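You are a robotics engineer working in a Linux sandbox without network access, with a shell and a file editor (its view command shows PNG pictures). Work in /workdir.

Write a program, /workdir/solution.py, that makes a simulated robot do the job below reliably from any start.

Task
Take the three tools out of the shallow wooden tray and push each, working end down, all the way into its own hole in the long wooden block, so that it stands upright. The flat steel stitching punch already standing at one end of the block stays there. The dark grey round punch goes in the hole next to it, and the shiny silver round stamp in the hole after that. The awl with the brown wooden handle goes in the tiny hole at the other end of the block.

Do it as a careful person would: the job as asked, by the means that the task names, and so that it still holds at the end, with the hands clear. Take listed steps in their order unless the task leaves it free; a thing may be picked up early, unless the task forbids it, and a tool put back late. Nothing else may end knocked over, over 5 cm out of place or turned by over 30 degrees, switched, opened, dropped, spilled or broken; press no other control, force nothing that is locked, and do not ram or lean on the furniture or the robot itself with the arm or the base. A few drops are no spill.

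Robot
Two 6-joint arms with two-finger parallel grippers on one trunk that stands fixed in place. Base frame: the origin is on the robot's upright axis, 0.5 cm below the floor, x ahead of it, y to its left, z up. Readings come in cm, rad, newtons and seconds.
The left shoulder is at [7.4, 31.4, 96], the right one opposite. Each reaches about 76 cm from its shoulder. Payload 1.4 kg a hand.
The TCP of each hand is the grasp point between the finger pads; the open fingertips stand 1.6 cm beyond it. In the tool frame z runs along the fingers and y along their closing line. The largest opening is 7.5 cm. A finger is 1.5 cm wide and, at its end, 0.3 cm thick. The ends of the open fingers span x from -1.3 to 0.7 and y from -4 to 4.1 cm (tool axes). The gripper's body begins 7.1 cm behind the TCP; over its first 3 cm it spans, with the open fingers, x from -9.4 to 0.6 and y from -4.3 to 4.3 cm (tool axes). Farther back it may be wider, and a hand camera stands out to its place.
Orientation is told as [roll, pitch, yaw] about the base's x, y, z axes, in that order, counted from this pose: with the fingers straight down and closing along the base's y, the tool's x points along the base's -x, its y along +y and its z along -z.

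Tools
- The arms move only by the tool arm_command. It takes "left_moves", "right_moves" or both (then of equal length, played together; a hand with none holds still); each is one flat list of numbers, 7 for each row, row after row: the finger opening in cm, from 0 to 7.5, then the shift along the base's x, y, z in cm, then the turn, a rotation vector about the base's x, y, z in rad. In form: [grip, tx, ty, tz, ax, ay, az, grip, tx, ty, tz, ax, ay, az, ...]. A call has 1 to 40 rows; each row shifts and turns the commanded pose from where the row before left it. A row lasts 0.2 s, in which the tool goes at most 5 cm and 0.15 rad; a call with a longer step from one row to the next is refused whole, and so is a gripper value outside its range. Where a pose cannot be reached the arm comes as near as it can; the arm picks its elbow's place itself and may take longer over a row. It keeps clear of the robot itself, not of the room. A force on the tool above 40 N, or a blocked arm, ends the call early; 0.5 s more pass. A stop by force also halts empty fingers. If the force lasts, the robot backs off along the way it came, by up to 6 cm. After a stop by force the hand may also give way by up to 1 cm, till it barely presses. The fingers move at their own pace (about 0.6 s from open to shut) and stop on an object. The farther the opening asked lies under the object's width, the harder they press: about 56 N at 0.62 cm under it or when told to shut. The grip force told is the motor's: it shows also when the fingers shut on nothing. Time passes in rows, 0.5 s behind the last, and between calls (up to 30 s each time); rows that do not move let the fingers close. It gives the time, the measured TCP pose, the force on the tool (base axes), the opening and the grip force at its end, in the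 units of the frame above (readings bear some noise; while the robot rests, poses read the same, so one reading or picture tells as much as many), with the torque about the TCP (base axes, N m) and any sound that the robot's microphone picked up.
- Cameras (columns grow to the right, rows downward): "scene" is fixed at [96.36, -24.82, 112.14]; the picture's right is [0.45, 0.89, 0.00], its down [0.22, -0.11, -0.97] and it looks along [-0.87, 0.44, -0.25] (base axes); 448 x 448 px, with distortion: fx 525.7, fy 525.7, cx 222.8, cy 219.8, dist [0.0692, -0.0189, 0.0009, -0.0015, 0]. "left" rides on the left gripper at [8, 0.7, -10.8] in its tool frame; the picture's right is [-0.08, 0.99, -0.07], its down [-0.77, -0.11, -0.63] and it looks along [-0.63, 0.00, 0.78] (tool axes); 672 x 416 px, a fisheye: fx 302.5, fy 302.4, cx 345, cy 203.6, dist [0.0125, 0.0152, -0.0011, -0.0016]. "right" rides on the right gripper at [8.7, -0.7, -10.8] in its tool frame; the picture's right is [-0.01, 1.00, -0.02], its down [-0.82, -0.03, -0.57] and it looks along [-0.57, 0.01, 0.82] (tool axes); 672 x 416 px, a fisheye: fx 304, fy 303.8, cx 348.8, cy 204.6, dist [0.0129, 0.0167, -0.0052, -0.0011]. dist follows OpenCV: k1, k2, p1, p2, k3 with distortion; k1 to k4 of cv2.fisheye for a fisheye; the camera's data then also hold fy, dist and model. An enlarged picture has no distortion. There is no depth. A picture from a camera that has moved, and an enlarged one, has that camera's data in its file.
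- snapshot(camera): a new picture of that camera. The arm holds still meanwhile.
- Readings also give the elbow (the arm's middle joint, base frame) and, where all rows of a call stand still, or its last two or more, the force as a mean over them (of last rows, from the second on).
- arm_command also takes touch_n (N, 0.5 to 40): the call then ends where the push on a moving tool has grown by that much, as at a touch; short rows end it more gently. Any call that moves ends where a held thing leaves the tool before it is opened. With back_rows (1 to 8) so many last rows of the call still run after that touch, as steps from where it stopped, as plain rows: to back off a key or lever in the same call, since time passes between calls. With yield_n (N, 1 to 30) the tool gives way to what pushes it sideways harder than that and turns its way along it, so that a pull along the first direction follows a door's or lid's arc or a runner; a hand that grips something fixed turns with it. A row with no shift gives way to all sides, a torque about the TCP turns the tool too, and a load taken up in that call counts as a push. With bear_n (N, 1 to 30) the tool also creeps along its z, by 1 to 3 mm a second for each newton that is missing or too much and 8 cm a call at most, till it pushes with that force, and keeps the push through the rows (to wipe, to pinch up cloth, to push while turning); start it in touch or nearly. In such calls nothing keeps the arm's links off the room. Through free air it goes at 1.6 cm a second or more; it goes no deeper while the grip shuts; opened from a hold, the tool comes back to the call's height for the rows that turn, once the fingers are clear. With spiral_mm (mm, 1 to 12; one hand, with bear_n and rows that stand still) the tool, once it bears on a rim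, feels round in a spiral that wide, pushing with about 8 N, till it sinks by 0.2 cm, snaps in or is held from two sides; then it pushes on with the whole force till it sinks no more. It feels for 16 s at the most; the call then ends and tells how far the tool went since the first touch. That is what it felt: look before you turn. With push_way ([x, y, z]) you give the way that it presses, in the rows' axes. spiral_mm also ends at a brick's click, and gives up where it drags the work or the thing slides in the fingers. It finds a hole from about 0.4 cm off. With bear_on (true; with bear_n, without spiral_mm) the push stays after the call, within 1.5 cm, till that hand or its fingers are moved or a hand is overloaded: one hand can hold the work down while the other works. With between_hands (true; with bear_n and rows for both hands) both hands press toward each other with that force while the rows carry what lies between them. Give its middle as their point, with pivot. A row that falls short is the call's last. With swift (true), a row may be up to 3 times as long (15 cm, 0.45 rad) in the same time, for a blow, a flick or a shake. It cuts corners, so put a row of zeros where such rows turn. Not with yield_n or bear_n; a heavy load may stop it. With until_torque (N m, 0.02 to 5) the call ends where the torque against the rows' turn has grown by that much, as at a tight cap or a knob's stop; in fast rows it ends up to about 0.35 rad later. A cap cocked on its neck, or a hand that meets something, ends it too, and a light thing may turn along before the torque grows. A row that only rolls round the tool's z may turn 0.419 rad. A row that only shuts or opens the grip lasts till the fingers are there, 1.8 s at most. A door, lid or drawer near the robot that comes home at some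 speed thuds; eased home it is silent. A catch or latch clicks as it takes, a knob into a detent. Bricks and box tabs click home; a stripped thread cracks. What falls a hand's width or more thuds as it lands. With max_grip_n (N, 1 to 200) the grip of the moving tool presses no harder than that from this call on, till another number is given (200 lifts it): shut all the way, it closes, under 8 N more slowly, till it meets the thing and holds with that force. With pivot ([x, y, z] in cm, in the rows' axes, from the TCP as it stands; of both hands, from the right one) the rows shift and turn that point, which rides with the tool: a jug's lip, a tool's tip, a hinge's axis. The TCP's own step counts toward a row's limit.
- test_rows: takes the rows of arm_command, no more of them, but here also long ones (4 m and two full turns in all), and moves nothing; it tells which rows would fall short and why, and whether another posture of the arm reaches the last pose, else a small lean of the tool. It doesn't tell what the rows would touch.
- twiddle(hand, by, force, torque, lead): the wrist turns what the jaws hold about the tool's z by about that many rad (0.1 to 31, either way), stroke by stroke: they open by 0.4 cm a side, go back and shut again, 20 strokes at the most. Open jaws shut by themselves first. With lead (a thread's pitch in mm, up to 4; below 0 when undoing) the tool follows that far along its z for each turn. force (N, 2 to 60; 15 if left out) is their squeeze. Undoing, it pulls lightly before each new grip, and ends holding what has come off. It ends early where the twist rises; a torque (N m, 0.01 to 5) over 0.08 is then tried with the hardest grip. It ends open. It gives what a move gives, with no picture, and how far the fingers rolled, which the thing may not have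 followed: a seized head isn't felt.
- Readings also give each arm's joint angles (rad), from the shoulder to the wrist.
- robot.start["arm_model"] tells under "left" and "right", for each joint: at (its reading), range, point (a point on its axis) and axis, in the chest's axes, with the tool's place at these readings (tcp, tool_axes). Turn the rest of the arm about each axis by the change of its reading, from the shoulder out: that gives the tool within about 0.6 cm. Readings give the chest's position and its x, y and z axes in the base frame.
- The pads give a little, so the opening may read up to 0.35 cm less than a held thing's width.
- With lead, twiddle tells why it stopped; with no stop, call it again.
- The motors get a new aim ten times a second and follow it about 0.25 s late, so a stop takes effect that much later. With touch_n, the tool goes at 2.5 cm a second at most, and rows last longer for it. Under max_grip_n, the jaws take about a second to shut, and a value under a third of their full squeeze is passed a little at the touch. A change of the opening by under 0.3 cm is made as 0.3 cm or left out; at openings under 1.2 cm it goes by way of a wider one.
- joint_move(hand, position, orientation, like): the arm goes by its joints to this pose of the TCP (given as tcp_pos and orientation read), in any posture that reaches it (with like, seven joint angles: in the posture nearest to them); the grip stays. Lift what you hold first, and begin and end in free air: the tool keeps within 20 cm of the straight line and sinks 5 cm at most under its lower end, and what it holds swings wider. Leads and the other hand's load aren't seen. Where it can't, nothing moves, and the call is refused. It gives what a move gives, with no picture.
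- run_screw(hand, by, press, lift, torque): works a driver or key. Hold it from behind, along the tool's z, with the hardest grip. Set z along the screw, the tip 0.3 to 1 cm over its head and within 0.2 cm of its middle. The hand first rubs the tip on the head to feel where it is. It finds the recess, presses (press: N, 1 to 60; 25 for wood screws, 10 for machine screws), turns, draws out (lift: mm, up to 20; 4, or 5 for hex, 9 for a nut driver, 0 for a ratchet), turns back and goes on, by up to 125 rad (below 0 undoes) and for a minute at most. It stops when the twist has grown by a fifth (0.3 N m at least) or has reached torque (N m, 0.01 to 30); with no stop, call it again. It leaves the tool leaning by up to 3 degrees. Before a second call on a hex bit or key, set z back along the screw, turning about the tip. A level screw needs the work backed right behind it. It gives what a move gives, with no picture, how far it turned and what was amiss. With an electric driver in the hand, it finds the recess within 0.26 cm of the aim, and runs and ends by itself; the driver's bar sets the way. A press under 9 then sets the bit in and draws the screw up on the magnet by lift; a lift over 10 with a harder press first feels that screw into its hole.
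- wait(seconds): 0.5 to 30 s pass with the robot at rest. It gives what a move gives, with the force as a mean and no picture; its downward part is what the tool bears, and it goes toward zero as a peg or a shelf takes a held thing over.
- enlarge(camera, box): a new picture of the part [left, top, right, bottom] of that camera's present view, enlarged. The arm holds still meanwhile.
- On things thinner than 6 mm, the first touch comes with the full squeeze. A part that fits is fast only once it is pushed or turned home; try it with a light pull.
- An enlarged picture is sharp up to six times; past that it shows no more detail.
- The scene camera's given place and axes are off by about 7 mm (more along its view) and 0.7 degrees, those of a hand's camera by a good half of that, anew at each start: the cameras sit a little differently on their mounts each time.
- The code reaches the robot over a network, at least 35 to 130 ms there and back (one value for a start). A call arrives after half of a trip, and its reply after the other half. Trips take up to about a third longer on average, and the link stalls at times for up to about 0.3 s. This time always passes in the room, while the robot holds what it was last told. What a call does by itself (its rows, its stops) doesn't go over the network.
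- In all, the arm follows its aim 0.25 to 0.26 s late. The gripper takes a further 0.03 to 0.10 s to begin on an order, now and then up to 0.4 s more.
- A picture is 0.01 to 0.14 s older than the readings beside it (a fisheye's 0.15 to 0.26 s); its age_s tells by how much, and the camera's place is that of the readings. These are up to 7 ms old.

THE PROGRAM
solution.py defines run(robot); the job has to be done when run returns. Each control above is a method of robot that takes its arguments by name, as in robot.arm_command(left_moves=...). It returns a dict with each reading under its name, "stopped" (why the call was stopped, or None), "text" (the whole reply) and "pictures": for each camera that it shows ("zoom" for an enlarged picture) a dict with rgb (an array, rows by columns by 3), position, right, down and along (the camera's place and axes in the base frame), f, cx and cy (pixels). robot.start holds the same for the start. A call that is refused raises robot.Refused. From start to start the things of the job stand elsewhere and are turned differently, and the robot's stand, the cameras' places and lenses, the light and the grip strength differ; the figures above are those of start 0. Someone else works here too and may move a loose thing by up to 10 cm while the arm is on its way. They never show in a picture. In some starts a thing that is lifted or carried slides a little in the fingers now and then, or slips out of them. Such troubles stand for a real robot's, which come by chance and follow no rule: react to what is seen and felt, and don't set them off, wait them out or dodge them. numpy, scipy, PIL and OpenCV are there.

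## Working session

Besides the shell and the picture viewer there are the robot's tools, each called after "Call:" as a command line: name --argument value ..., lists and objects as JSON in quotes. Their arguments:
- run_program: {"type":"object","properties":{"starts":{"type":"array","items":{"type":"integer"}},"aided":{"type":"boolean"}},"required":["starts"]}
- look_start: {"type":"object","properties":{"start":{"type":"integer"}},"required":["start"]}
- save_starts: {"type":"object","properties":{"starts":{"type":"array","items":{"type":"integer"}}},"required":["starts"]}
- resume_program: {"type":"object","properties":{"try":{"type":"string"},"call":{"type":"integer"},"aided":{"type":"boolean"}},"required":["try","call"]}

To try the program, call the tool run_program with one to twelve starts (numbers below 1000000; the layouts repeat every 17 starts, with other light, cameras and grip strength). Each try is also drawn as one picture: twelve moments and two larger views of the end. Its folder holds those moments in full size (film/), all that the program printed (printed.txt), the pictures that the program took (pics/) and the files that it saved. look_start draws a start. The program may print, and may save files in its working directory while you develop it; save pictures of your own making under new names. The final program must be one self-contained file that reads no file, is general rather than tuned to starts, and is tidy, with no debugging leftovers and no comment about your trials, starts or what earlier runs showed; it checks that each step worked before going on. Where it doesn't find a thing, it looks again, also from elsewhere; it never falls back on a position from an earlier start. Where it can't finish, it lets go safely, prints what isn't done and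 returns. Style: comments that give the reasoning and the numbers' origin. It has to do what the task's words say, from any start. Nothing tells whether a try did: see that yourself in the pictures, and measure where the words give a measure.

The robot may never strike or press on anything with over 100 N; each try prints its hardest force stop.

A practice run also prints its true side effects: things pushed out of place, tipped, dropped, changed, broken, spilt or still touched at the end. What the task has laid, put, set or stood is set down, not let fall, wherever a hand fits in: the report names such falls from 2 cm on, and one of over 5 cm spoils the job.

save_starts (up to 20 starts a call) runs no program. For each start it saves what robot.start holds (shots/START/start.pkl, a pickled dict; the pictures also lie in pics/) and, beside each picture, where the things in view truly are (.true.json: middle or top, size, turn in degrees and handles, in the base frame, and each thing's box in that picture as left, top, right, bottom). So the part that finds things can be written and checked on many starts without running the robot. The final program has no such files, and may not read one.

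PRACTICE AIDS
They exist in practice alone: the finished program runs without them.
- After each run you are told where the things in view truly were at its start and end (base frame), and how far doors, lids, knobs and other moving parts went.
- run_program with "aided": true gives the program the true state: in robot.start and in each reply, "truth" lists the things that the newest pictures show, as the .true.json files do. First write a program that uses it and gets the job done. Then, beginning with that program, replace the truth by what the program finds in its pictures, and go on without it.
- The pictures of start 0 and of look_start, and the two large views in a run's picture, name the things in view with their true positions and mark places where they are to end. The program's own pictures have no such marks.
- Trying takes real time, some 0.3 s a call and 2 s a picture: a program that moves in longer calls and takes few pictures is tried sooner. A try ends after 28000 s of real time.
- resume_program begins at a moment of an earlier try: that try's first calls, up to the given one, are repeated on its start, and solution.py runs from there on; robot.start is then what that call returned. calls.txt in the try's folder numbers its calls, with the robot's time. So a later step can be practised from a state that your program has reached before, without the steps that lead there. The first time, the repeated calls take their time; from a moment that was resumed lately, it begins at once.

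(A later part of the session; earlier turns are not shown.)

```bash
cd /workdir && sed -n 1,330p src/e_job.py
```

```text
# ----------------------------------------------------------------------- job

def stacked(poses):
    return tuple(np.array(part) for part in zip(*poses))


def ranked(room, cost):
    """Candidates in order of merit, without those that the arm cannot well reach.
    Room beyond 0.3 rad is of no use; under 0.06 the corrections would not fit in."""
    order = np.argsort(cost - np.minimum(room, 0.3))
    return order[room[order] > 0.06]


SPINS = rot(np.arange(24)[:, None] * [15 * DEG, 0, 0])      # about a tool's own axis
TRAY_FLOOR, TRAY_RIM = 0.6, 3.0                             # over the bench


class Job:
    def __init__(self, robot):
        self.robot = robot  # DEV
        self.arms = self.left, self.right = Arm(robot, "left"), Arm(robot, "right")
        self.left.other, self.right.other = self.right, self.left
        self.bench = 80.0           # a workbench's height, till the block has been seen
        self.block = None
        self.links = {}             # the block's pose as each arm last saw it
        self.standing = set()
        self.hint = None            # where to begin looking for a tool
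        self.tray = None            # where the first tool lay
        self.beds = []              # the poses from which the present tool was lifted
        self.mirages = []           # where it seemed to lie, but a closer look found nothing
        self.setbacks = 0

    def varied(self, costs):
        """Costs that differ after each setback, so that a step is not tried twice in
        just the same way, against the same background."""
        noise = np.random.default_rng(self.setbacks).random(np.shape(costs))
        return costs + 0.03 * min(self.setbacks, 4) * noise

    # ---------------------------------------------------------- getting about

    def gap_to_block(self, some):
        """The distance of some balls from the block and what stands in it."""
        if self.block is None:
            return np.inf
        local = placed(inverse(self.block), some[:, :3])
        boxes = [(-UP * Block.SIZE / 2, Block.SIZE / 2), (Block.PLACES[3] + 4 * UP, np.array([1.2, 1, 4]))]
        boxes += [(Block.PLACES[tool.hole] + 4 * UP, np.array([.5, .5, 3]) + tool.radii.max())
                  for tool in self.standing]
        return min((np.linalg.norm(np.maximum(np.abs(local - middle) - half, 0), axis=1) - some[:, 3]).min()
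                   for middle, half in boxes)

    def gap_to_things(self, some):
        """As above, and from the height of the tray's rim, wherever the tray is."""
        return min(self.gap_to_block(some), (some[:, 2] - some[:, 3]).min() - self.bench - TRAY_RIM)

    def travel(self, arm, goal):
        """Swing to a pose, if need be by a detour that keeps clear of everything."""
        if gap_between(arm.balls(goal), arm.other.balls()) < 4 and not arm.other.tool:
            self.rest(arm.other)
        fixed = arm.other.balls()

        def clearance(pose):
            own = arm.balls(pose)
            return min(self.gap_to_things(own), gap_between(own, fixed))

        def spare(pose):
            """Near either end it may be as tight as it is there; else 3 cm are wanted."""
            near = [gap - 0.3 + 0.2 * np.linalg.norm(pose[0] - place) for gap, place in ends]
            return clearance(pose) - min(3.0, *near)

        ends = [(clearance(pose), pose[0]) for pose in (arm.pose, goal)]
        side = np.sign(arm.base[1])
        detours = [None, (0, 0, 7), (0, 10 * side, 2), (-8, 0, 4), (0, 10 * side, 9), (0, 0, 13), (-8, 10 * side, 4)]
        best = (-np.inf, None)
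        for out, back in sorted(itertools.product(range(len(detours)), repeat=2), key=sum):
            vias = [shifted(pose, detours[i]) for pose, i in ((arm.pose, out), (goal, back)) if i]
            if all(arm.room(via) > 0.03 for via in vias):
                stops = [arm.pose, *vias, goal]
                path = np.vstack([arm.arc(a, b) for a, b in zip(stops, stops[1:])])
                best = max(best, (min(spare(arm.pose_at(q)) for q in path), path), key=first)
                if best[0] >= 0:
                    break
        log('  travel', arm.name, out, back, ends[0][0], ends[1][0], best[0], len(best[1]))
        if min(best[0], ends[1][0]) < -1:
            raise Trouble(f"the {arm.name} arm has no clear way")
        arm.follow(best[1])

    def rest(self, arm):
        """Out of the other arm's way, high over the bench on its own side."""
        self.travel(arm, arm.viewpoint(np.array([45, 1.2 * arm.base[1], self.bench]), 0, 52 * DEG, 39))

    # -------------------------------------------------------------- searching

    def calibrate(self, arm):
        """The camera sits some mm off its given place; the fingertips show by how much."""
        self.rest(arm)
        for _ in range(3):
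            view = arm.look(placed(arm.pose, [[0, -4.5, 0], [0, 4.5, 0]]), 1.3)
            fingers = Fingers(arm.gap)
            seen = max((fit(fingers, pose, [(view, SAME, None)], tilt=1e-4)
                        for pose in seek(view, fingers, arm.pose, None, 1.3, 0, 1.3)),
                       key=lambda pose: view.support(fingers, pose))
            log('calibrate', view.support(fingers, seen), -placed(inverse(arm.pose), seen[0]))
            if view.support(fingers, seen) > 0.45:
                arm.mount_error = -placed(inverse(arm.pose), seen[0])
                return
            arm.straight(shifted(arm.pose, [0, -arm.base[1] / 5, 0]))      # to another background

    def lookout(self, arm, spot, dip):
        """A pose from which this arm looks down on the spot about so steeply, if it can."""
        fixed = arm.other.balls()
        for bearing, less in itertools.product((0, -20, 20, -40, 40, -60, 60), (0, 6, 12)):
            pose = arm.viewpoint(spot, bearing * DEG, (dip - less) * DEG, 37)
            if arm.room(pose) > 0.08:
                own = arm.balls(pose)
                if self.gap_to_things(own) > 3 and not (arm.other.tool and gap_between(own, fixed) < 4):
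                    return pose
        return None

    def views_around(self, hint, dips=(68, 50)):
        """Views of the bench within the arms' reach, those near the hint first. A steep
        one sees behind the tray's wall and the block. A hand that holds a tool does the
        looking if it can, as it is the one that has to get there."""
        hint = np.clip(hint[:2], (40, -45), (58, 45))
        steps = sorted(itertools.product((0, -9, 9), 13 * np.arange(-7, 8), dips),
                       key=lambda step: 2.5 * abs(step[0]) + abs(step[1] - 1) + 15 * dips.index(step[2]))
        for *step, dip in steps:
            spot = np.r_[hint + step, self.bench]
            if not (38 < spot[0] < 60 and abs(spot[1]) < 50):
                continue
            for arm in sorted(self.arms, key=lambda arm: (not arm.tool, abs(spot[1] + 8 - arm.base[1]))):
                pose = self.lookout(arm, spot, dip)
                if pose:
                    arm.opening = 0.0 if arm.tool else 7.5
                    self.travel(arm, pose)
                    yield arm, arm.look(spot, 17), spot
                    break

    def note_block(self, arm, seen):
        """The block's top is level. If it seems not to be, the hand is turned against
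        its reading by as much, and that is taken out."""
        self.block = turned_about(seen, arm.pose[0], turn_between(seen[1][:, 2], UP))
        self.bench = self.block[0][2] - Block.SIZE[2]

    def block_views(self, dips=(68, 50)):
        """Those of the views around it that show the block, with its pose in each."""
        ahead = np.array([48, -13])     # the middle of the right arm's field of work
        for arm, view, spot in self.views_around(self.block[0] if self.block else ahead, dips):
            support, seen = find_block(view, spot + Block.SIZE * UP, np.array([16, 13]), np.arange(0, 360, 2.5) * DEG)
            log('block?', spot, support, seen[0], seen[1][:, 2])
            if support > 0.68:
                self.note_block(arm, seen)
                yield view, seen
        raise Hopeless("the block is nowhere to be seen")

    def search_tool(self, tool):
        ahead = np.array([48, 13])
        for _, view, spot in self.views_around(ahead if self.hint is None else self.hint):
            middle = spot + (TRAY_FLOOR + tool.radii.max()) * UP
            pose = find_lying(view, tool, middle, np.array([15, 14]), 0.11, self.block)
            if pose:
                # From so far its size is a poor measure of its distance: it is no lower than the bench.
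                sight = tool.middle(pose) - view.eye
                pose = shifted(pose, sight * max(middle[2] - TRAY_FLOOR - tool.middle(pose)[2], 0) / sight[2])
                if sum(np.linalg.norm(tool.middle(pose) - place) < 3 for place in self.mirages) < 2:
                    return pose
        raise Hopeless(f"the {tool.name} is nowhere to be seen")

    def measure(self, arm, tool, pose, post, reach, lying=False):
        """Locate a tool from two views 7 cm apart, on either side of `post` if there is
        room. The hand does not turn between them, and comes to both from the same
        side, for the joints have half a centimetre of play."""
        fixed = arm.other.balls()

        def ease(pose):
            own = arm.balls(pose)
            return min(2.5, 25 * arm.room(pose), self.gap_to_things(own), gap_between(own, fixed) - 1)

        rows = [[backed(post, [0, side * (middle + y), 0]) for y in (4.7, 3.5, -3.5)]
                for middle in (0, 1, 2, 3.5, 5) for side in (-1, 1)]
        run_up, *places = max(rows, key=lambda row: min(map(ease, row)))
        log('  posts', [placed(inverse(post), p[0])[1].round(1) for p in places], [round(ease(p), 1) for p in places])
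        self.travel(arm, run_up)
        sights = []
        for place in places:
            arm.straight(place)
            sights.append((arm.look(tool.ends(pose), max(reach, 2.5)), SAME, None))
        guess = pose  # DEV
        # Both views are off alike, so it is enough that the tool is found in one of them.
        poses = [locate(tool, locate(tool, pose, [one], reach, reach), sights, 1.2, 1.2) for one in sights]
        pose = max(poses, key=lambda pose: merit(tool, pose, sights))
        ways = [sized(tool, way, sights) for way in ([pose, tool.reversed(pose)] if lying else [pose])]
        score, pose = max(ways, key=first)
        log('measure', [round(w[0], 2) for w in ways], tool.at(pose, 5), (tool.at(pose, 5) - tool.at(guess, 5)) @ arm.pose[1], pose[1][:, 0], turn_between(guess[1][:, 0], pose[1][:, 0]) @ arm.pose[1] / DEG)
        for v, _, _ in sights: show(v, (tool, pose, None))  # DEV
        if score < 0.5 or lying and not any(looks_like(view, tool, pose) for view, _, _ in sights):
            raise Trouble(f"the {tool.name} is not where it was expected")
        return pose

    def glance(self, arm, tool, pose):
        """Follow a measured tool with one more view, as the hand comes nearer."""
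        sights = [(arm.look(tool.ends(pose), 2), SAME, None)]
        guess = pose  # DEV
        pose = locate(tool, pose, sights, 0.9, 0.8)
        log('glance', merit(tool, pose, sights), (tool.at(pose, 5) - tool.at(guess, 5)) @ arm.pose[1], turn_between(guess[1][:, 0], pose[1][:, 0]) @ arm.pose[1] / DEG)
        show(sights[0][0], (tool, pose, None))
        if merit(tool, pose, sights) < 0.42:
            raise Trouble(f"the {tool.name} is no longer where it was seen")
        return pose

    # ---------------------------------------------------------------- picking

    def plan_grasp(self, tool, pose, routes):
        """The first of these (arm, station) pairs that can take a lying tool, with the
        hand's pose. The fingertips aim a little below what the tool lies on."""
        below = min(tool.radii.max() + 0.2, 1.0)
        # The hand leans to the nearer end, to leave the other to the other hand: more so
        # with the camera on that side (sign 1), since its body is then over the far end.
        leans = [(-1, lean, abs(lean - 5)) for lean in range(-25, 21, 5)]
        leans += [(1, lean, abs(lean - 25) + 10) for lean in range(5, 36, 5)]
        for arm, station in routes:
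            way = heading(azimuth(pose[1][:, 0] * (station - tool.length / 2)))
            poses, costs = [], []
            for (sign, lean, cost), roll in itertools.product(leans, range(-15, 16, 5)):
                axes = rot(roll * DEG * way) @ rot(lean * DEG * np.cross(UP, way)) @ frame(sign * way, -UP)
                corners = np.array([(.55, 0, 1.6), (-.55, 0, 1.6)]) @ axes.T
                depth = (corners[:, 2].min() + below) / axes[2, 2]
                poses.append((tool.at(pose, station) - depth * axes[:, 2], axes))
                costs.append(0.004 * (cost + 3 * abs(roll)) + 0.01 * np.linalg.norm(axes - arm.pose[1]))
            stack = stacked(poses)
            for i in ranked(np.minimum(arm.room(stack), arm.room(backed(stack, [0, 0, -7]))), self.varied(costs)):
                own = arm.balls(poses[i], 2 * tool.radius(station) + 1.5)
                if self.gap_to_things(own[own[:, 3] > 1]) > 0.5 and self.gap_to_block(own) > 0.3:
                    log('  grasp', arm.name, station, leans[i // 7][:2], 5 * (i % 7) - 15, arm.room(poses[i]))
                    return arm, station, poses[i]
        raise Trouble(f"the {tool.name} lies where no hand can take it")

    def pick(self, tool):
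        """Lift a tool so that it gets to a hand that reaches its hole: by one hand-over
        if it can be, else by two."""
        placers = [arm for arm in (self.right, self.left) if self.slants(arm, tool)]
        if not placers:
            raise Hopeless(f"the hole for the {tool.name} is out of reach")
        routes = [(arm.other, tool.front_grip) for arm in placers] + [(arm, tool.rear_grip) for arm in placers]
        pose = self.search_tool(tool)
        self.hint = tool.middle(pose)
        arm, station, grasp = self.plan_grasp(tool, pose, routes)
        arm.opening = 7.5
        self.travel(arm, backed(grasp, [0, 0, -8]))
        pose = find_lying(arm.look(self.hint, 10), tool, self.hint, 6, 0.08, self.block)
        if not pose:
            self.mirages.append(self.hint)
            raise Trouble(f"the {tool.name} is no longer where it was seen")
        arm, station, grasp = self.plan_grasp(tool, pose, routes)
        for _ in range(3):      # again, if the closer look calls for quite another grasp
            seer, arm.opening = arm, 7.5
            pose = self.measure(arm, tool, pose, backed(grasp, [0, 0, -6]), 1.5, lying=True)
            arm, station, grasp = self.plan_grasp(tool, pose, routes)
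            if arm is seer and np.linalg.norm(rotvec(grasp[1] @ arm.pose[1].T)) < 20 * DEG:
                break
        else:
            raise Trouble(f"the views of the {tool.name} disagree")
        if abs(pose[1][2, 0]) > 0.6:
            raise Trouble(f"what looked like the {tool.name} is not lying down")
        self.hint = tool.middle(pose)
        self.tray = self.hint if self.tray is None else self.tray

        arm.opening, arm.exit = 2 * tool.radius(station + 0.7) + 1.4, backed(grasp, [0, 0, -7])
        arm.straight(backed(grasp, [0, 0, -3]))
        seen = self.glance(arm, tool, pose)
        grasp = compose(seen, compose(inverse(pose), grasp))
        arm.straight(grasp, 0.8, pressing=True)
        log('down', (arm.pose[0] - grasp[0]) @ grasp[1], self.robot.last[arm.name + '_wrist_force'])
        if arm.pose[0][2] - grasp[0][2] > 1.2:
            raise Trouble(f"the fingers met something above the {tool.name}")
        arm.take(tool, seen, station)
        self.beds.append(seen)
        arm.leave()

    def lay_down(self, arm):
        """Put the held tool back where it lay, or else in front of the block: working
        end first, and as near to level as the hand allows."""
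        tool, along = arm.tool, self.block[1][:, 0]
        front = self.block[0] - 6.5 * heading(self.facing()) + (tool.radii.max() - Block.SIZE[2]) * UP
        beds = [self.beds[0], (front - along * tool.length / 2, frame(along, UP))]
        for dip, bed in itertools.product((0, 8, 16, 24, 32), beds + [tool.reversed(bed) for bed in beds]):
            tip, axes = turned_about(bed, bed[0], dip * DEG * np.cross(bed[1][:, 0], UP))
            poses = [compose((tip, axes @ spin), inverse(arm.held)) for spin in SPINS]
            for i in ranked(arm.room(stacked(poses)), np.array([5 * pose[1][2, 2] for pose in poses]))[:1]:
                own = arm.balls(poses[i])
                if self.gap_to_things(own[own[:, 3] > 1.5]) > -1 and self.gap_to_block(own) > 1:
                    log('  lay down', dip, bed[0])
                    self.travel(arm, shifted(poses[i], 6 * UP))
                    arm.exit = arm.pose
                    arm.straight(shifted(poses[i], -0.5 * UP), 0.8, pressing=True)
                    arm.release(tool)
                    return arm.leave()
        raise Hopeless(f"there is no place to lay the {tool.name} down")

    # ----------------------------------------------------------- handing over

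    def plan_handover(self, giver, taken, opening):
        """Poses of both hands in which the taker gets the tool in the pose `taken`."""
        taker, tool = giver.other, giver.tool
        # How far apart round the tool the hands have to be depends on their shapes alone.
        own, hand = giver.hand_balls(giver.gap + 2), taker.hand_balls(opening)
        own = balls(placed(inverse(giver.held), own[:, :3]), own[:, 3] + 0.6 * (own[:, 3] > 1))
        radii = hand[:, 3] + 0.6 * (hand[:, 3] > 1)
        near, far = (placed(inverse(taken), hand[:, :3] + back) for back in (0, STAND_OFF))
        gaps = np.array([min(gap_between(own, balls(near @ spin.T, radii)),
                             gap_between(own, balls(far @ spin.T, radii)) - 1) for spin in SPINS])
        apart = gaps[np.arange(24) - np.arange(24)[:, None]]
        # They meet over the strip of the bench that holds the tray: tall things stand behind it.
        spot = np.array([self.tray[0], np.clip(giver.pose[0][1], -5, 12), self.bench])
        poses, costs = [], []
        for *offset, bearing, dip in itertools.product(
                (0, -4), (0, -6, 6), (15, 18, 22), range(0, 360, 15), (-15, 0, 15, 30)):
            way = np.cos(dip * DEG) * heading(bearing * DEG) - np.sin(dip * DEG) * UP
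            poses.append((spot + offset + way * tool.length / 2, frame(-way, UP)))
            costs.append(0.005 * np.abs(offset) @ [1, 0.5, 1])
        tips, axes = stacked(poses)
        stack = np.repeat(tips[:, None], len(SPINS), 1), axes[:, None] @ SPINS
        gives, takes = compose(stack, inverse(giver.held)), compose(stack, inverse(taken))
        rooms = [np.minimum(arm.room(hands), arm.room(backed(hands, back)))
                 for arm, hands, back in ((giver, gives, [0, 0, -5]), (taker, takes, STAND_OFF))]
        ways = [0.02 * np.abs(arm.joints(hands) - arm.joints(arm.pose)).sum(-1)
                for arm, hands in ((giver, gives), (taker, takes))]
        room = np.where(apart > 0.4, np.minimum(rooms[0][:, :, None], rooms[1][:, None]), 0)
        cost = (self.varied(costs)[:, None, None] + ways[0][:, :, None] + ways[1][:, None]
                - 0.15 * np.minimum(apart, 1.8))
```

```bash
cd /workdir && sed -n 331,620p src/e_job.py; cat dev/rec.py; cat dev/build.sh
```

```text
        for i, g, t in zip(*np.unravel_index(ranked(room.ravel(), cost.ravel())[:3000], room.shape)):
            give, take = (gives[0][i, g], gives[1][i, g]), (takes[0][i, t], takes[1][i, t])
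            one = giver.balls(give)
            two = np.vstack([taker.balls(pose, opening) for pose in (take, backed(take, STAND_OFF))])
            forearm, bulky = one[one[:, 3] > 4], two[two[:, 3] > 3]
            if self.gap_to_things(np.vstack([one, two])) > 3.5 and gap_between(forearm, bulky) > 3:
                log('  handover', tips[i], axes[i][:, 0], room[i, g, t], apart[g, t], (t - g) % 24, giver.joints(give), taker.joints(take))
                return give, take
        return None

    def hand_over(self, giver):
        """Pass a tool that is held at the front into the grip for its hole; pass any
        other into a grip at the front, from which it can come back."""
        taker, tool = giver.other, giver.tool
        station, slants = tool.front_grip, np.array([220, 200, 240, 330, 310]) * DEG
        if giver.station() < (tool.front_grip + tool.rear_grip) / 2:
            station, slants = tool.rear_grip, self.slants(taker, tool)
        opening = 2 * tool.radius(station) + 2.6
        for slant in slants:
            plan = self.plan_handover(giver, in_hand(station, slant), opening)
            if plan:
                break
        else:
            self.lay_down(giver)
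            raise Trouble(f"the hands cannot pass the {tool.name} as it was held")
        give, take = plan
        if gap_between(giver.balls(give), taker.balls()) < 6:
            self.rest(taker)
        self.travel(giver, give)
        taker.opening = 7.5
        pose = self.measure(taker, tool, compose(giver.pose, giver.held), backed(take, 1.2 * STAND_OFF), 5.5)
        taker.opening = opening
        for share in (0.5, 0.0):
            axes = rot(turn_between(compose(take, in_hand(station, slant))[1][:, 0], pose[1][:, 0])) @ take[1]
            take = tool.at(pose, station) - axes @ PAD, axes
            taker.exit = backed(take, STAND_OFF)
            taker.straight(backed(take, share * STAND_OFF), 1.2)
            if share:
                pose = self.glance(taker, tool, pose)
        taker.take(tool, pose, station)
        taker.exit, giver.exit = None, backed(giver.pose, [0, 0, -5])
        giver.release(tool)
        giver.leave()

    # -------------------------------------------------------------- inserting

    def upright(self, tool, height, bearing):
        """The tool's pose with its working end so high over its hole."""
        return placed(self.block, Block.PLACES[tool.hole]) + height * UP, frame(UP, heading(bearing + np.pi / 2))

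    def facing(self):
        """The bearing in which the robot looks across the block."""
        side = self.block[1][:, 1]
        return azimuth(side if side[0] > 0 else -side)

    def plan_insertion(self, arm, tool, held):
        """The merit and the bearing of the best way to put in a tool held so, if any.
        The hand comes across the block, so that its body stays off the other tools."""
        turns = np.arange(-60, 61, 5) * DEG
        low, high = ([compose(self.upright(tool, height, self.facing() + turn), inverse(centred(held)))
                      for turn in turns] for height in (-Block.DEPTH - 0.5, 6))
        room, cost = np.minimum(arm.room(stacked(low)), arm.room(stacked(high))), 0.12 * np.abs(turns)
        body = arm.hand_balls(2 * tool.radius(tool.rear_grip))
        for i in ranked(room, cost):
            if self.gap_to_things(balls(placed(low[i], body[:, :3]), body[:, 3])) > 0.2:
                return min(room[i], 0.3) - cost[i], self.facing() + turns[i]
        return None

    def slants(self, arm, tool):
        """The slants in which this arm can hold a tool to put it in, the best first. At 55
        degrees its camera sees the tool from the side, and the holes below it."""
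        plans = {slant: self.plan_insertion(arm, tool, in_hand(tool.rear_grip, slant))
                 for slant in np.arange(35, 61, 5) * DEG}
        return sorted(filter(plans.get, plans), key=lambda slant: 0.25 * abs(slant - 55 * DEG) - plans[slant][0])

    def post_observer(self, arm, target, bearing):
        """Bring the free hand's camera to look at the target from some 50 degrees
        beside the other's: far enough off for that hand to move."""
        side = -np.sign(arm.base[1])
        options = list(itertools.product(range(30, 91, 5), range(20, 46, 5), range(24, 53, 4)))
        poses = [arm.viewpoint(target, bearing + side * turn * DEG, dip * DEG, far) for turn, dip, far in options]
        costs = [0.012 * (abs(turn - 50) + abs(dip - 30) + far) for turn, dip, far in options]
        fixed = arm.other.balls()
        for i in ranked(arm.room(stacked(poses)), self.varied(costs)):
            own = arm.balls(poses[i], 7.5)
            if self.gap_to_things(own) > 3 and gap_between(own, fixed) > 8:
                log('  observer', options[i])
                arm.opening = 7.5
                return self.travel(arm, poses[i])
        raise Trouble("the free hand finds no place to watch from")

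    def sight(self, placer, tool, reach):
        """A tool's pose over or in its hole, in the block's frame, from both hands'
        cameras. Each picture shows the holes too, so the arms' errors drop out."""
        hole, views = Block.PLACES[tool.hole], {}
        for arm in (placer, placer.other):
            # The first picture takes in all four holes, lest one be taken for the next.
            around, spread, count = (self.links[arm], 2, 3) if arm in self.links else (self.block, 6, 4)
            views[arm] = arm.look(placed(around, [*Block.PLACES[:count], hole + 10 * UP]), spread)
            angles = azimuth(around[1][:, 0]) + np.arange(-12, 13, 2) * DEG
            support, self.links[arm] = find_block(views[arm], around[0], 1.5 * spread, angles)
            log('    block', arm.name, support, self.links[arm][0] - around[0])
            if support < 0.68:
                show(views[arm], (BLOCK, self.links[arm], Block.EXACT))
                raise Trouble("the block is no longer where it was seen")
            self.note_block(placer, self.links[placer])
        if placer.tool:
            pose = compose(inverse(self.links[placer]), compose(placer.pose, placer.held))
            hidden, slide = (0.3 - pose[0][2], 0.0) if pose[0][2] < -0.5 else (0.0, reach)
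        else:       # somewhere between home and the block's top
            pose, hidden, slide = (hole - 2 * UP, frame(UP, heading(0))), Block.DEPTH + 0.3, 2.5
        # The block hides the sunk part; a finger hides the rear from the other hand.
        sights = [(view, self.links[arm], (hidden, placer.station() - 1.5 if arm.other.tool else tool.length))
                  for arm, view in views.items()]
        guess = pose  # DEV
        pose = locate(tool, pose, sights, reach, slide)
        pose = fit(tool, pose, sights, 0.05, 0.01, (1.5, 1, 1))
        log('sight', pose[0] - hole, pose[1][:, 0], [round(v.support(tool, compose(l, pose), p), 2) for v, l, p in sights], 'moved', pose[0] - guess[0], truly(self.robot, tool))
        for v, l, p in sights: show(v, (tool, compose(l, pose), p), (BLOCK, l, Block.EXACT))  # DEV
        if min(backing(tool, pose, [one]) for one in sights) < 0.4:
            raise Trouble(f"the {tool.name} is not to be seen at its hole")
        if placer.tool:
            held = compose(inverse(placer.pose), compose(self.links[placer], pose))
            log('    pad', placed(inverse(held), PAD))
            if np.linalg.norm(placed(inverse(held), PAD)[1:]) > 1.5:
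                raise Trouble(f"what looked like the {tool.name} is not between the fingers")
            placer.held = held
        return pose

    def steered(self, arm, pose, height):
        """The hand's pose that brings the tool from this pose in the block's frame
        upright over or into its hole."""
        hand = compose(inverse(self.links[arm]), arm.pose)
        goal = turned_about(hand, pose[0], turn_between(pose[1][:, 0], UP))
        shift = goal[0] - hand[0] + Block.PLACES[arm.tool.hole] + height * UP - pose[0]
        return arm.pose[0] + self.block[1] @ shift, self.links[arm][1] @ goal[1]

    def enter(self, arm):
        """Bring the working end into its hole, and tell the tool's pose.

        The joints have up to 0.5 cm of play, the stamp 0.13 cm in its hole. So each
        correction goes round by the same point above and beside its goal: the play is
        then taken up as it was before, and as it will be on the way down."""
        tool = arm.tool
        for tries in range(14):
            pose = self.sight(arm, tool, 1.2 if tries else 2.2)
            *aside, height = pose[0] - Block.PLACES[tool.hole]
            if height < -0.35 and np.hypot(*aside) < 0.8:
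                return pose
            if np.hypot(*aside) > 4:
                raise Trouble(f"the {tool.name} is far from its hole")
            if 0.15 < height < 1.2 and np.abs(aside).max() < 0.1 + 0.01 * tries:
                log('  steer', -1)
                arm.straight(shifted(arm.pose, -(height + 1.2) * UP), 0.5, pressing=True)
            else:
                log('  steer', 1)
                goal = self.steered(arm, pose, 0.6)
                above, arm.exit = shifted(backed(goal, [0, 1, 0]), 1.6 * UP), shifted(goal, 3.5 * UP)
                arm.follow(np.vstack([arm.line(arm.pose, above, 0.8), arm.line(above, goal, 0.5)]))
        raise Trouble(f"the {tool.name} does not go into its hole")

    def push_home(self, arm):
        pose = self.enter(arm)
        for beyond in (0.8, 1.6, 2.6):
            arm.straight(self.steered(arm, pose, -Block.DEPTH - beyond), 0.5, pressing=True)
            log('  steer', -4, self.robot.last[arm.name + '_wrist_force'])
            pose = self.sight(arm, arm.tool, 1.2)
            if is_home(arm.tool, pose):
                return arm.straight(arm.pose)       # ease off, or the hand springs as it opens
        raise Trouble(f"the {arm.tool.name} does not go all the way in")

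    def insert(self, arm):
        tool = arm.tool
        self.rest(arm.other)
        next(self.block_views())        # it may have been moved meanwhile
        plan = self.plan_insertion(arm, tool, arm.held)
        if not plan:
            raise Trouble("the block has been moved out of this hand's reach")
        log('  insertion', arm.name, plan[0], (plan[1] - self.facing()) / DEG, arm.station())
        self.travel(arm, compose(self.upright(tool, 3.5, plan[1]), inverse(centred(arm.held))))
        self.post_observer(arm.other, self.upright(tool, 3, 0)[0], plan[1])
        self.links, self.hint = {}, self.upright(tool, 0, 0)[0]
        try:
            self.push_home(arm)
        except Slipped as slip:     # it may well have slipped into the hole
            print(slip)
        grasp, arm.exit = arm.pose, shifted(backed(arm.pose, [0, 0, -3]), 3 * UP)
        arm.release(tool)
        arm.leave()
        pose = self.sight(arm, tool, 2.2)
        if is_home(tool, pose):
            return self.standing.add(tool)
        # It stands, but not as it should: take it again.
        pose, arm.exit = compose(self.links[arm], pose), shifted(arm.pose, UP)
        arm.straight((tool.at(pose, tool.rear_grip) - grasp[1] @ PAD, grasp[1]), 0.8)
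        arm.take(tool, pose, tool.rear_grip)
        arm.exit = shifted(arm.pose, 6 * UP)
        raise Trouble(f"the {tool.name} was not home in its hole")

    def inspect(self):
        """Forget those tools that none of three views shows standing in their holes."""
        unseen = set(self.standing)
        for view, link in itertools.islice(self.block_views((45,)), 3 if unseen else 0):
            for tool in list(unseen):
                sights = [(view, link, (Block.DEPTH + 0.3, tool.length))]
                pose = Block.PLACES[tool.hole] - Block.DEPTH * UP, frame(UP, heading(0))
                pose = locate(tool, pose, sights, 1.5, 1.0)
                log('  inspect', tool.name, backing(tool, pose, sights), pose[0] - Block.PLACES[tool.hole], pose[1][:, 0])
                show(view, (tool, compose(link, pose), sights[0][2]))
                if backing(tool, pose, sights) > 0.5:
                    unseen.remove(tool)
            if not unseen:
                break
        self.standing -= unseen

    # ------------------------------------------------------------- all of it

    def step(self, tool):
        """The next step for a tool, by where it is now."""
        for arm in sorted(self.arms, key=lambda arm: bool(arm.tool)):
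            arm.leave()
        holder = next((arm for arm in self.arms if arm.tool), None)
        if not self.block:
            next(self.block_views())
        elif not holder:
            self.pick(tool)
        elif holder.station() > tool.rear_grip - 2 and self.plan_insertion(holder, tool, holder.held):
            self.insert(holder)
        else:
            self.hand_over(holder)

    def stand(self, tool):
        """Bring one tool into its hole, going on from wherever a step went wrong."""
        self.setbacks, self.hint, self.beds, self.mirages = 0, self.tray, [], []
        while tool not in self.standing and self.setbacks < 10:
            try:
                self.step(tool)
            except Trouble as trouble:
                print(trouble)
                log('TROUBLE', self.robot.n, self.robot.last['time_s'], trouble)
                self.setbacks += 1
                if isinstance(trouble, Slipped):
                    self.hint = trouble.place
                if isinstance(trouble, Hopeless):
                    break
        for arm in self.arms:
            arm.leave()
        for arm in self.arms:
            if arm.tool:
                self.rest(arm.other)
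                self.lay_down(arm)

    def do(self):
        for arm in self.arms:
            self.calibrate(arm)
        for _ in range(2):
            for tool in TOOLS:      # the awl first, as its blade may lie across the others
                log('=====', tool.name, self.robot.last['time_s'])
                self.stand(tool)
            self.inspect()
            if len(self.standing) == len(TOOLS):
                break
        for arm in self.arms:
            self.rest(arm)


def is_home(tool, pose):
    """Whether a tool in this pose in the block's frame stands on the bottom of its hole."""
    *aside, height = pose[0] - Block.PLACES[tool.hole]
    return np.abs(aside).max() < 0.8 and height < 0.3 - Block.DEPTH and pose[1][2, 0] > np.cos(12 * DEG)


def run(robot):
    robot = Rec(robot)  # DEV
    job = Job(robot)
    try:
        job.do()
    except Trouble as trouble:
        print(trouble)
    for tool in TOOLS:
        if tool not in job.standing:
            print(f"Not done: the {tool.name} is not in its hole.")
    log('END', robot.last['time_s'], [t.name for t in job.standing])

# ---- development harness (not part of the final program)
import json as _json, builtins as _b, time as _time
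np.set_printoptions(suppress=True,precision=2,linewidth=200)
def log(*a):
    with open('log.txt','a') as f: _b.print(*[round(x,2) if isinstance(x,(float,np.floating)) else x for x in a],file=f)
class Rec:
    def __init__(s,robot):
        s.r=robot; s.start=robot.start; s.Refused=robot.Refused; s.n=0; s.last=robot.start; s.truth={t['name']:t for t in robot.start.get('truth',[])}
    def __getattr__(s,name):
        def call(**kw):
            r=getattr(s.r,name)(**kw); s.n+=1
            if 'left_tcp_pos' in r: s.last=r
            if name=='enlarge': _looks[0]+=1; s.truth.update({t['name']:t for t in r.get('truth',[])})
            d={k:v for k,v in s.last.items() if k.startswith(('left_','right_','time'))}
            d.update(n=s.n,call=name,kw=kw,stopped=r.get('stopped'))
            if name in('enlarge','snapshot'): d['truth']=r.get('truth')
            else:
                extra=[l for l in r['text'].split('\n') if not l.startswith(('left_','right_','chest','time_s','truth')) and 'joints allow' not in l]
                if r['stopped'] or extra: log('   !!',s.n,r['stopped'],extra)
            with open('rec.txt','a') as f: f.write(_json.dumps(d,default=lambda o:np.asarray(o).tolist())+'\n')
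            return r
        return call
_TN={'awl':'scratch awl','round stamp':'star stamp','round punch':'round hole punch'}
_HN={'awl':'awl hole','round stamp':'star stamp hole','round punch':'round hole punch hole'}
def truly(robot,tool):
    t,h=robot.truth.get(_TN[tool.name]),robot.truth.get(_HN[tool.name])
    if not t or not h: return ''
    return f"TRUE c-h {np.array(t['centre'])-h['top']-[0,0,3.2+tool.length/2]} tilt {t['tilt']}"
_shown=[0]
def show(view,*items):
    im=np.ascontiguousarray(view.rgb.astype(np.uint8))
    for sh,pose,part in items:
        px,n=view.drawn(pose,*view.outline(sh,pose,0.12,part)); b=view.pull(px,n,1.2,sh.signed)[1]
        for p,bb in zip(px,b): cv2.circle(im,tuple(np.clip(p*8,-1e5,1e5).round().astype(int).tolist()),9,(0,255,0) if bb>0.4 else (255,0,255),-1,cv2.LINE_AA,3)
    _shown[0]+=1; cv2.imwrite(f'ov{_shown[0]:03d}.jpg',im[::-1,::-1,::-1])
    with open('fits.txt','a') as f: f.write(_json.dumps(dict(ov=_shown[0],look=_looks[0],eye=view.eye.tolist(),items=[(getattr(sh,'name','block'),pose[0].tolist(),pose[1].tolist(),part and [float(x) for x in part]) for sh,pose,part in items]))+'\n')
    log(f'      [ov{_shown[0]:03d}]')
_looks=[0]
cd /workdir && cat src/[a-y]_*.py dev/rec.py > solution.py && python -c "import ast;ast.parse(open('solution.py').read())" && wc -l solution.py
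```

```bash
cd /workdir && cat dev/lib.py; cat dev/t8.py; cat dev/t10.py; cat dev/st.py; cat dev/lg.py; ls runs | tail -20
```

```text
import json,glob,sys,time,pickle,os
from PIL import Image
exec(''.join(open(f).read() for f in sorted(glob.glob('/workdir/src/[a-y]_*.py'))))
def log(*a): pass
def pic(f):
    d=json.load(open(f.replace('.png','.json'))); d['rgb']=np.array(Image.open(f).convert('RGB')); return d
def truth(s):
    th={}
    for c in ['scene','left','right']:
        for t in json.load(open(f'/workdir/shots/{s%17}/pics/000_{c}.true.json'))['things']: th.setdefault(t['name'],t)
    return th
TN={'awl':'scratch awl','round stamp':'star stamp','round punch':'round hole punch'}
def overlay(view,items,crop=True,size=400,edges=False):
    D=[view.drawn(pose,*view.outline(sh,pose,0.12,part))+(sh,) for sh,pose,part in items]
    if crop:
        P=np.vstack([d[0] for d in D]); c=(P.min(0)+P.max(0))/2; w=min((P.max(0)-P.min(0)).max()/2+15,400)
    else: c=view.size/2; w=336
    k=size/(2*w); M=np.array([[k,0,size/2-k*c[0]],[0,k,size/2-k*c[1]]])
    im=cv2.warpAffine(view.rgb.astype(np.uint8),M,(size,size),flags=cv2.INTER_CUBIC)
    if edges:
        for p,wt in zip(view.edges*k+M[:,2],view.weights):
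            if 0<=p[0]<size-1 and 0<=p[1]<size-1: im[int(p[1]+.5),int(p[0]+.5)]=(0,255*wt,255)
    for px,n,sh in D:
        b=view.pull(px,n,1.2,sh.signed)[1]
        for p,bb in zip(px*k+M[:,2],b): cv2.circle(im,tuple(np.clip(p*8,-1e5,1e5).round().astype(int)),6,(0,255,0) if bb>0.4 else (255,0,255),-1,cv2.LINE_AA,3)
    return im
def label(im,t): cv2.putText(im,t,(3,13),0,0.42,(0,255,255),1,cv2.LINE_AA); return im
def sheet(ims,cols,out='/workdir/dev/m.png'):
    ims=list(ims)
    while len(ims)%cols: ims.append(ims[0]*0)
    Image.fromarray(np.vstack([np.hstack(ims[i:i+cols]) for i in range(0,len(ims),cols)])).save(out)
np.set_printoptions(suppress=True,precision=2,linewidth=200)
def hand(d,h): return np.array(d[h+'_tcp_pos'],float),Rotation.from_euler('xyz',d[h+'_orientation']).as_matrix()@np.diag([-1.,1,-1])
def looks(run):
    recs=[json.loads(l) for l in open(run+'/rec.txt')]
    recs=[r for r in recs if r['call']=='enlarge']
    fs=sorted(glob.glob(run+'/pics/*zoom.png'),key=lambda f:int(os.path.basename(f).split('_')[0]))
    for r,f in zip(recs,fs): r['file']=f; r['cam']=r['kw']['camera']; r['T']={t['name']:t for t in r.get('truth') or []}
    return recs
def rectify(v,plane,xr,yr,k):
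    X,Y=np.meshgrid(np.arange(xr[0],xr[1],1/k),np.arange(yr[0],yr[1],1/k))
    px=v.pixels(placed(plane,np.stack([X,Y,0*X],-1))).astype(np.float32)
    im=cv2.remap(v.rgb,px[...,0],px[...,1],cv2.INTER_CUBIC)
    return np.clip(im,0,255)
def grid(im,xr,yr,k,st=1):
    im=np.ascontiguousarray(im.astype(np.uint8)); o=im.copy()
    for x in np.arange(np.ceil(xr[0]/st)*st,xr[1],st):
        cv2.line(o,(int((x-xr[0])*k),0),(int((x-xr[0])*k),9999),(0,255,255),1); cv2.putText(im,f'{x:g}',(int((x-xr[0])*k)+2,10),0,.35,(255,255,0))
    for y in np.arange(np.ceil(yr[0]/st)*st,yr[1],st):
        cv2.line(o,(0,int((y-yr[0])*k)),(9999,int((y-yr[0])*k)),(0,255,255),1); cv2.putText(im,f'{y:g}',(0,int((y-yr[0])*k)-2),0,.35,(255,255,0))
    return cv2.addWeighted(im,.8,o,.2,0)
# replay measure pairs with perturbed guesses
exec(open('/workdir/dev/lib.py').read())
ENDW=float(sys.argv[1]); names=sys.argv[2]; TOOL={t.name:t for t in TOOLS}
rng=np.random.default_rng(0)
for d in sorted(sum([glob.glob(f'/workdir/runs/{r}_*') for r in sys.argv[3:]],[])):
    L=looks(d); F=[json.loads(l) for l in open(d+'/fits.txt')]
    for a,b in zip(F,F[1:]):
        if len(a['items'])==1 and len(b['items'])==1 and a['look']==b['look'] and a['items'][0][0]!='block':
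            tool=TOOL[a['items'][0][0]]
            if tool.name.split()[-1][0] not in names: continue
            pose=np.array(a['items'][0][1]),np.array(a['items'][0][2])
            S=[]
            for f,r in ((a,L[a['look']-2]),(b,L[a['look']-1])):
                v=View(pic(r['file'])); v.eye=np.array(f['eye']); S.append((v,SAME,None))
            for k in range(2): pose=sized(tool,locate(tool,pose,S,1.5,2.5),S)[1]
            R=[];t0=time.time()
            for k in range(3):
                g=backed(pose,rng.uniform(-1,1,3))
                q=locate(tool,g,S,1.5,2.5); m,q=sized(tool,q,S)
                R.append(np.r_[m,placed(inverse(pose),tool.middle(q))[0]-tool.length/2,(tool.middle(q)-tool.middle(pose))@unit(across(pose[0]-v.eye,pose[1][:,0]))])
            m2=sized(tool,tool.reversed(q),S)[0]
            print(d[-8:],a['ov'],tool.name[-5:],'tray' if pose[0][2]<85 else 'air ',*R,f'rev {m2:.2f} end {ending(tool,q,S):.2f} t{(time.time()-t0)/3:.1f}',flush=True)
exec(open('/workdir/dev/lib.py').read())
out=[]
for d in sorted(sum([glob.glob(f'/workdir/runs/{r}') for r in sys.argv[2:]],[])):
    L=looks(d); used=set()
    for l in open(d+'/fits.txt'):
        f=json.loads(l); used|={f['look']-1}|({f['look']-2} if f['look']-1 in used else set())
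    T=truth(int(d.split('start')[1])); bench=T['tool block']['centre'][2]-2
    n=0
    for i,r in enumerate(L):
        if i in used or i<2 or n>=14: continue
        n+=1
        v=View(pic(r['file'])); line=[]
        for tool in TOOLS:
            z=bench+0.6+tool.radii.max()
            mid=np.r_[v.on_plane(np.array([v.size/2]),(np.array([0,0,z]),np.eye(3)))[0],z]
            dist=np.linalg.norm(mid-v.eye); wide=dist>28
            if dist>60: continue
            t0=time.time()
            p=find_lying(v,tool,mid,*((np.array([15,14]),0.11) if wide else (6,0.08)))
            if p:
                own, beside = v.cuts(tool, p, np.linspace(1, 7.5, 25))
                light = np.percentile(own[..., 0], 70) / np.median(beside[..., 0])
                line.append(f"{tool.name[-5:]} {merit(tool,p,[(v,SAME,None)]):.2f} l{light:.1f} dz{tool.middle(p)[2]-z:.1f} off{np.linalg.norm(tool.middle(p)[:2]-T[TN[tool.name]]['centre'][:2]):.0f}")
        if line: print(d[-3:],r['n'],'W' if wide else 'n',' | '.join(line),flush=True)
print(time.time()-t0)
# compact per-run statistics
import sys,glob,re
import numpy as np
for d in sorted(sum([glob.glob(f'/workdir/runs/{r}_start*') for r in sys.argv[1:]],[]),key=lambda d:(d.split('_')[0],int(d.split('start')[1]))):
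    try: t=open(d+'/log.txt').read().replace('np.float64','')
    except Exception: continue
    print(d.split('/')[-1],'cal',re.findall(r'calibrate (\S+)',t),re.findall(r'END.*',t))
    for part in t.split('=====')[1:]:
        o=[part.split('\n')[0].split()[-2][:5].ljust(5)]; S=[]
        for l in part.split('\n'):
            n=[float(x) for x in re.findall(r'-?\d+\.?\d*',l)]; l=l.strip()
            if l.startswith('measure'): o.append('M'+'/'.join(re.findall(r'([1-9]?\.\d+)',l.split(']')[0])))
            elif l.startswith('glance'): o.append(f'G{n[0]:.2f}'.replace('0.','.'))
            elif l.startswith('down'): o.append(f'd{n[2]:.1f}')
            elif l.startswith('take'): o.append(f'{l[5].upper()}{n[0]:.2f}')
            elif l.startswith('steer'): o.append('h' if n[0]>0 else 'i' if n[0]>-2 else 'P')
            elif l.startswith('sight'): S.append(n)
            elif l.startswith('inspect'): o.append(f'I{n[0]:.2f}'.replace('0.','.'))
            elif l.startswith('lay'): o.append('LAY')
            elif l.startswith('TROUBLE'): o.append('<<'+l.split()[1]+' '+re.sub(r'\b(the|round|is|it|was|has|where)\b ?','',' '.join(l.split()[3:]))[:38]+'>>')
            elif l.startswith('!!'): o.append('{'+('slip' if 'left the tool' in l else l[3:150])+'}')
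        B=[float(x) for x in re.findall(r'  block \w+ (\S+)',part)]
        if S: S0=np.array([s[:8] for s in S]); o.append(f'| S{S0[:,6:8].mean(1).min():.2f} B{min(B):.2f} z{S0[-1,2]:.1f} lean{np.degrees(np.hypot(*S0[-1,3:5])):.0f}')
        print('   ',re.sub(r'(?<=[hiP]) (?=[hiP]\b)','',' '.join(o)))
import sys,re
t=open(sys.argv[1]+'/log.txt').read()
t=re.sub(r'\n\s+\[ov(\d+)\]',r' #\1',t); t=re.sub(r'\[ +','[',t); t=re.sub(r'(?<=\S)  +',' ',t); t=t.replace('np.float64','')
print('\n'.join(l for l in t.split('\n') if len(sys.argv)<3 or not re.search(sys.argv[2],l)))
011_start4
012_start0
012_start2
012_start4
013_start101
013_start103
013_start105
013_start107
013_start108
013_start2
014_start101
014_start103
014_start107
014_start108
015_start101
015_start109
015_start110
015_start111
015_start112
015_start113
```

```bash
cd /workdir && cp -r src old/src4 && python dev/st.py 015 && python dev/lg.py runs/015_start109 'travel|block|sight|steer|pad' | head -50
```

```text
015_start101 cal ['0.68', '0.83'] ["END 933.2 ['round punch', 'round stamp']"]
    awl   M.73/.19 <<16 awl not expected>> M.91/.34 G.86 d0.1 L1.25 M.79 G.68 R2.55 {slip} <<48 awl slipped out of fingers>> {49 None ['heard: thud']} <<66 awl no longer seen>> <<76 awl no longer seen>> M.68/.42 <<118 awl not expected>> <<206 awl nowhere to be seen>>
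    stamp M1.11/.85 G1.06 d-0.6 L0.65 M.9 G.96 R0.70 hiP | S0.79 B0.88 z-3.2 lean1
    punch M1.18/.92 G.90 d-1.8 <<270 fingers met something above punch>> M1.2/.92 G.85 d-1.8 <<283 fingers met something above punch>> M1.17/.91 G.87 d-1.8 <<296 fingers met something above punch>> M1.18/.87 G.92 d-1.7 <<309 fingers met something above punch>> M1.2/.92 G.78 d-0.7 L0.88 {slip} <<325 punch slipped out of fingers>> M1.09/.8 G1.08 d0.1 L0.90 M.96 G1.11 R0.90 hhiP I.98 I.79 | S0.86 B0.86 z-3.2 lean1
    awl   <<407 awl no longer seen>> <<470 awl nowhere to be seen>>
    stamp
    punch I.97 I.80
015_start109 cal ['0.86', '0.74'] ["END 578.7 ['awl', 'round punch', 'round stamp']"]
    awl   <<10 awl no longer seen>> <<14 awl no longer seen>> <<29 awl no longer seen>> <<88 awl no longer seen>> <<90 awl lies no hand can take >> M1.03/.43 G.96 d-0.2 L1.34 M.69 G.59 R2.74 hiP | S0.61 B0.95 z-3.2 lean0
    stamp M1.13/.81 G1.18 d-0.3 L0.67 M.84 G.78 R0.70 hhiP | S0.65 B0.83 z-3.2 lean0
    punch M1.13/.88 G1.23 d-0.3 L0.91 M1.08 G.95 R0.91 hiP I.73 I.78 I.59 | S0.85 B0.81 z-3.2 lean0
015_start110 cal ['0.8', '0.76'] ["END 454.7 ['awl', 'round punch', 'round stamp']"]
    awl   M.47/.31 <<20 awl not expected>> M.56/.36 G.67 d0.1 L1.19 M.92 G.93 R2.74 hhiP | S0.62 B0.97 z-3.2 lean6
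    stamp M.72/.64 G.90 d-0.8 <<88 fingers met something above stamp>> <<93 left arm no clear way>> M.77/.67 G.70 d-0.9 L0.64 M1.08 G.87 R0.66 hhhhiP | S0.73 B0.83 z-3.2 lean0
    punch M.94/.77 G1.02 d-0.6 L0.91 M1.13 G1.10 R0.91 hhiP I.77 I.97 I.84 | S0.79 B0.84 z-3.1 lean1
015_start111 cal ['0.78', '0.85'] ["END 779.6 ['awl', 'round punch', 'round stamp']"]
    awl   M.94/.42 G.94 d-0.4 L1.27 M.5 <<31 awl not expected>> M.65 G.56 R0.00 <<43 right hand missed awl: shut to 0.0 cm>> M.71 G.67 R2.73 hhhhiP | S0.64 B0.96 z-3.1 lean6
    stamp M.66/.64 G.72 d-0.9 L0.65 M.51 G.59 R0.94 <<112 right hand missed stamp: shut to 0.94 >> M.63 G.57 R1.00 <<125 right hand missed stamp: shut to 1.0 c>> M.69 G.62 R1.08 <<138 right hand missed stamp: shut to 1.08 >> M.68 G.66 R1.03 <<151 right hand missed stamp: shut to 1.03 >> M.63 G.60 R1.00 <<164 right hand missed stamp: shut to 1.0 c>> M.69 G.59 R1.06 <<177 right hand missed stamp: shut to 1.06 >> M.73 G.70 R1.05 <<190 right hand missed stamp: shut to 1.05 >> M.64 G.64 R1.06 <<203 right hand missed stamp: shut to 1.06 >> M.66 G.56 R1.09 <<216 right hand missed stamp: shut to 1.09 >> M.66 G.55 R1.08 <<229 right hand missed stamp: shut to 1.08 >> LAY
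    punch M1.14/.84 G.87 d-0.1 L0.90 M1.02 G1.19 R0.92 hiP I.79 I.94 | S0.85 B0.86 z-3.0 lean1
    awl  
    stamp <<300 stamp no longer seen>> M.9/.72 G.90 d-0.4 L0.65 M.86 G.75 R0.66 hhiP | S0.58 B0.75 z-3.1 lean1
    punch I.79 I.96 I.72
015_start112 cal ['0.7', '0.78'] ["END 358.1 ['awl', 'round punch', 'round stamp']"]
    awl   M.85/.24 G.84 d-0.3 L1.11 M.83 G.60 R2.74 hhiP | S0.66 B0.98 z-3.1 lean6
    stamp M1.12/.79 G1.13 d-0.4 L0.67 M.69 G.50 R0.67 hhiP | S0.73 B0.87 z-3.2 lean0
    punch M1.17/.92 G1.16 d-0.1 L0.89 M1.01 G.77 R0.93 <<147 block no longer seen>> hhiP I.77 I.94 I.83 | S0.84 B0.67 z-3.2 lean1
015_start113 cal ['0.74', '0.83'] ["END 319.5 ['awl', 'round punch', 'round stamp']"]
    awl   M.89/.5 G.88 d0.1 L1.26 M.71 G.53 R2.69 hiP | S0.65 B0.97 z-3.2 lean6
    stamp M1.16/.88 G1.19 d-0.5 L0.64 M1.09 G.83 R0.68 hP | S0.47 B0.88 z-3.2 lean0
    punch M1.32/1.03 G1.24 d-0.1 L0.91 M.98 G.99 R0.91 hhiP I.74 I.98 I.55 | S0.84 B0.86 z-3.2 lean0
calibrate 0.86 [-0.22 -0.11 -0.92]
calibrate 0.74 [-0.26 0.13 0.06]
===== awl 6.1
    lying awl ((1.07), array([43.2, 4.5, 81.6])) ((1.07), array([43.5, 4.3, 81.1]))
  grasp left 5.1 (1, 25) 0 0.81
    lying awl
TROUBLE 10 23.2 the awl is no longer where it was seen
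    lying awl ((0.93), array([43.1, 3.6, 82.7]))
  grasp left 5.1 (1, 25) 0 0.82
    lying awl
TROUBLE 14 38.5 the awl is no longer where it was seen
    lying awl ((0.87), array([43. , 3.7, 82.7])) ((0.67), array([42.5, 7.2, 81.4]))
    lying awl ((1.05), array([43.1, 4.6, 81.6])) ((0.88), array([42.6, 8.7, 80.4]))
    lying awl
    lying awl ((0.89), array([43.2, 3.4, 82.6])) ((0.69), array([43.9, 7. , 80.5]))
    lying awl ((1.02), array([43.4, 4.5, 81.6]))
    lying awl ((0.68), array([34.9, 39.8, 80.5]))
  grasp left 5.1 (-1, 5) 0 0.74
    lying awl
TROUBLE 29 71.9 the awl is no longer where it was seen
    lying awl ((0.56), array([34.8, 48. , 80.6]))
    lying awl
    lying awl
    lying awl
    lying awl ((1.03), array([43.4, 4. , 81.5])) ((0.79), array([43.8, 8.1, 78.9]))
    lying awl
    lying awl
    lying awl
    lying awl ((0.91), array([42.9, 3.2, 82.8]))
    lying awl ((1.03), array([43.5, 3.9, 82.6])) ((0.69), array([44.7, 7.9, 80.5]))
    lying awl ((1.07), array([43.3, 4.7, 81.6])) ((0.77), array([43.3, 8.8, 79.5]))
    lying awl ((0.64), array([39.2, 16.6, 81.6]))
    lying awl
    lying awl ((0.85), array([42.9, 3. , 82.7])) ((0.64), array([43.8, -9.5, 82.9]))
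    lying awl ((0.96), array([43.6, 4.1, 81.6])) ((0.74), array([43.4, 8.4, 79.5]))
    lying awl ((1.02), array([43.9, 4.2, 81.5])) ((0.75), array([44.2, 8.3, 79.6]))
    lying awl
    lying awl
    lying awl
    lying awl ((0.88), array([42.9, 3.7, 82.5]))
    lying awl
    lying awl
    lying awl
    lying awl ((0.52), array([56.9, -18.6, 83.6]))
    lying awl
    lying awl
    lying awl ((0.72), array([58.3, -33.5, 82.7]))
  grasp right 5.1 (-1, 5) 10 0.5
    lying awl
TROUBLE 88 185.8 the awl is no longer where it was seen
```

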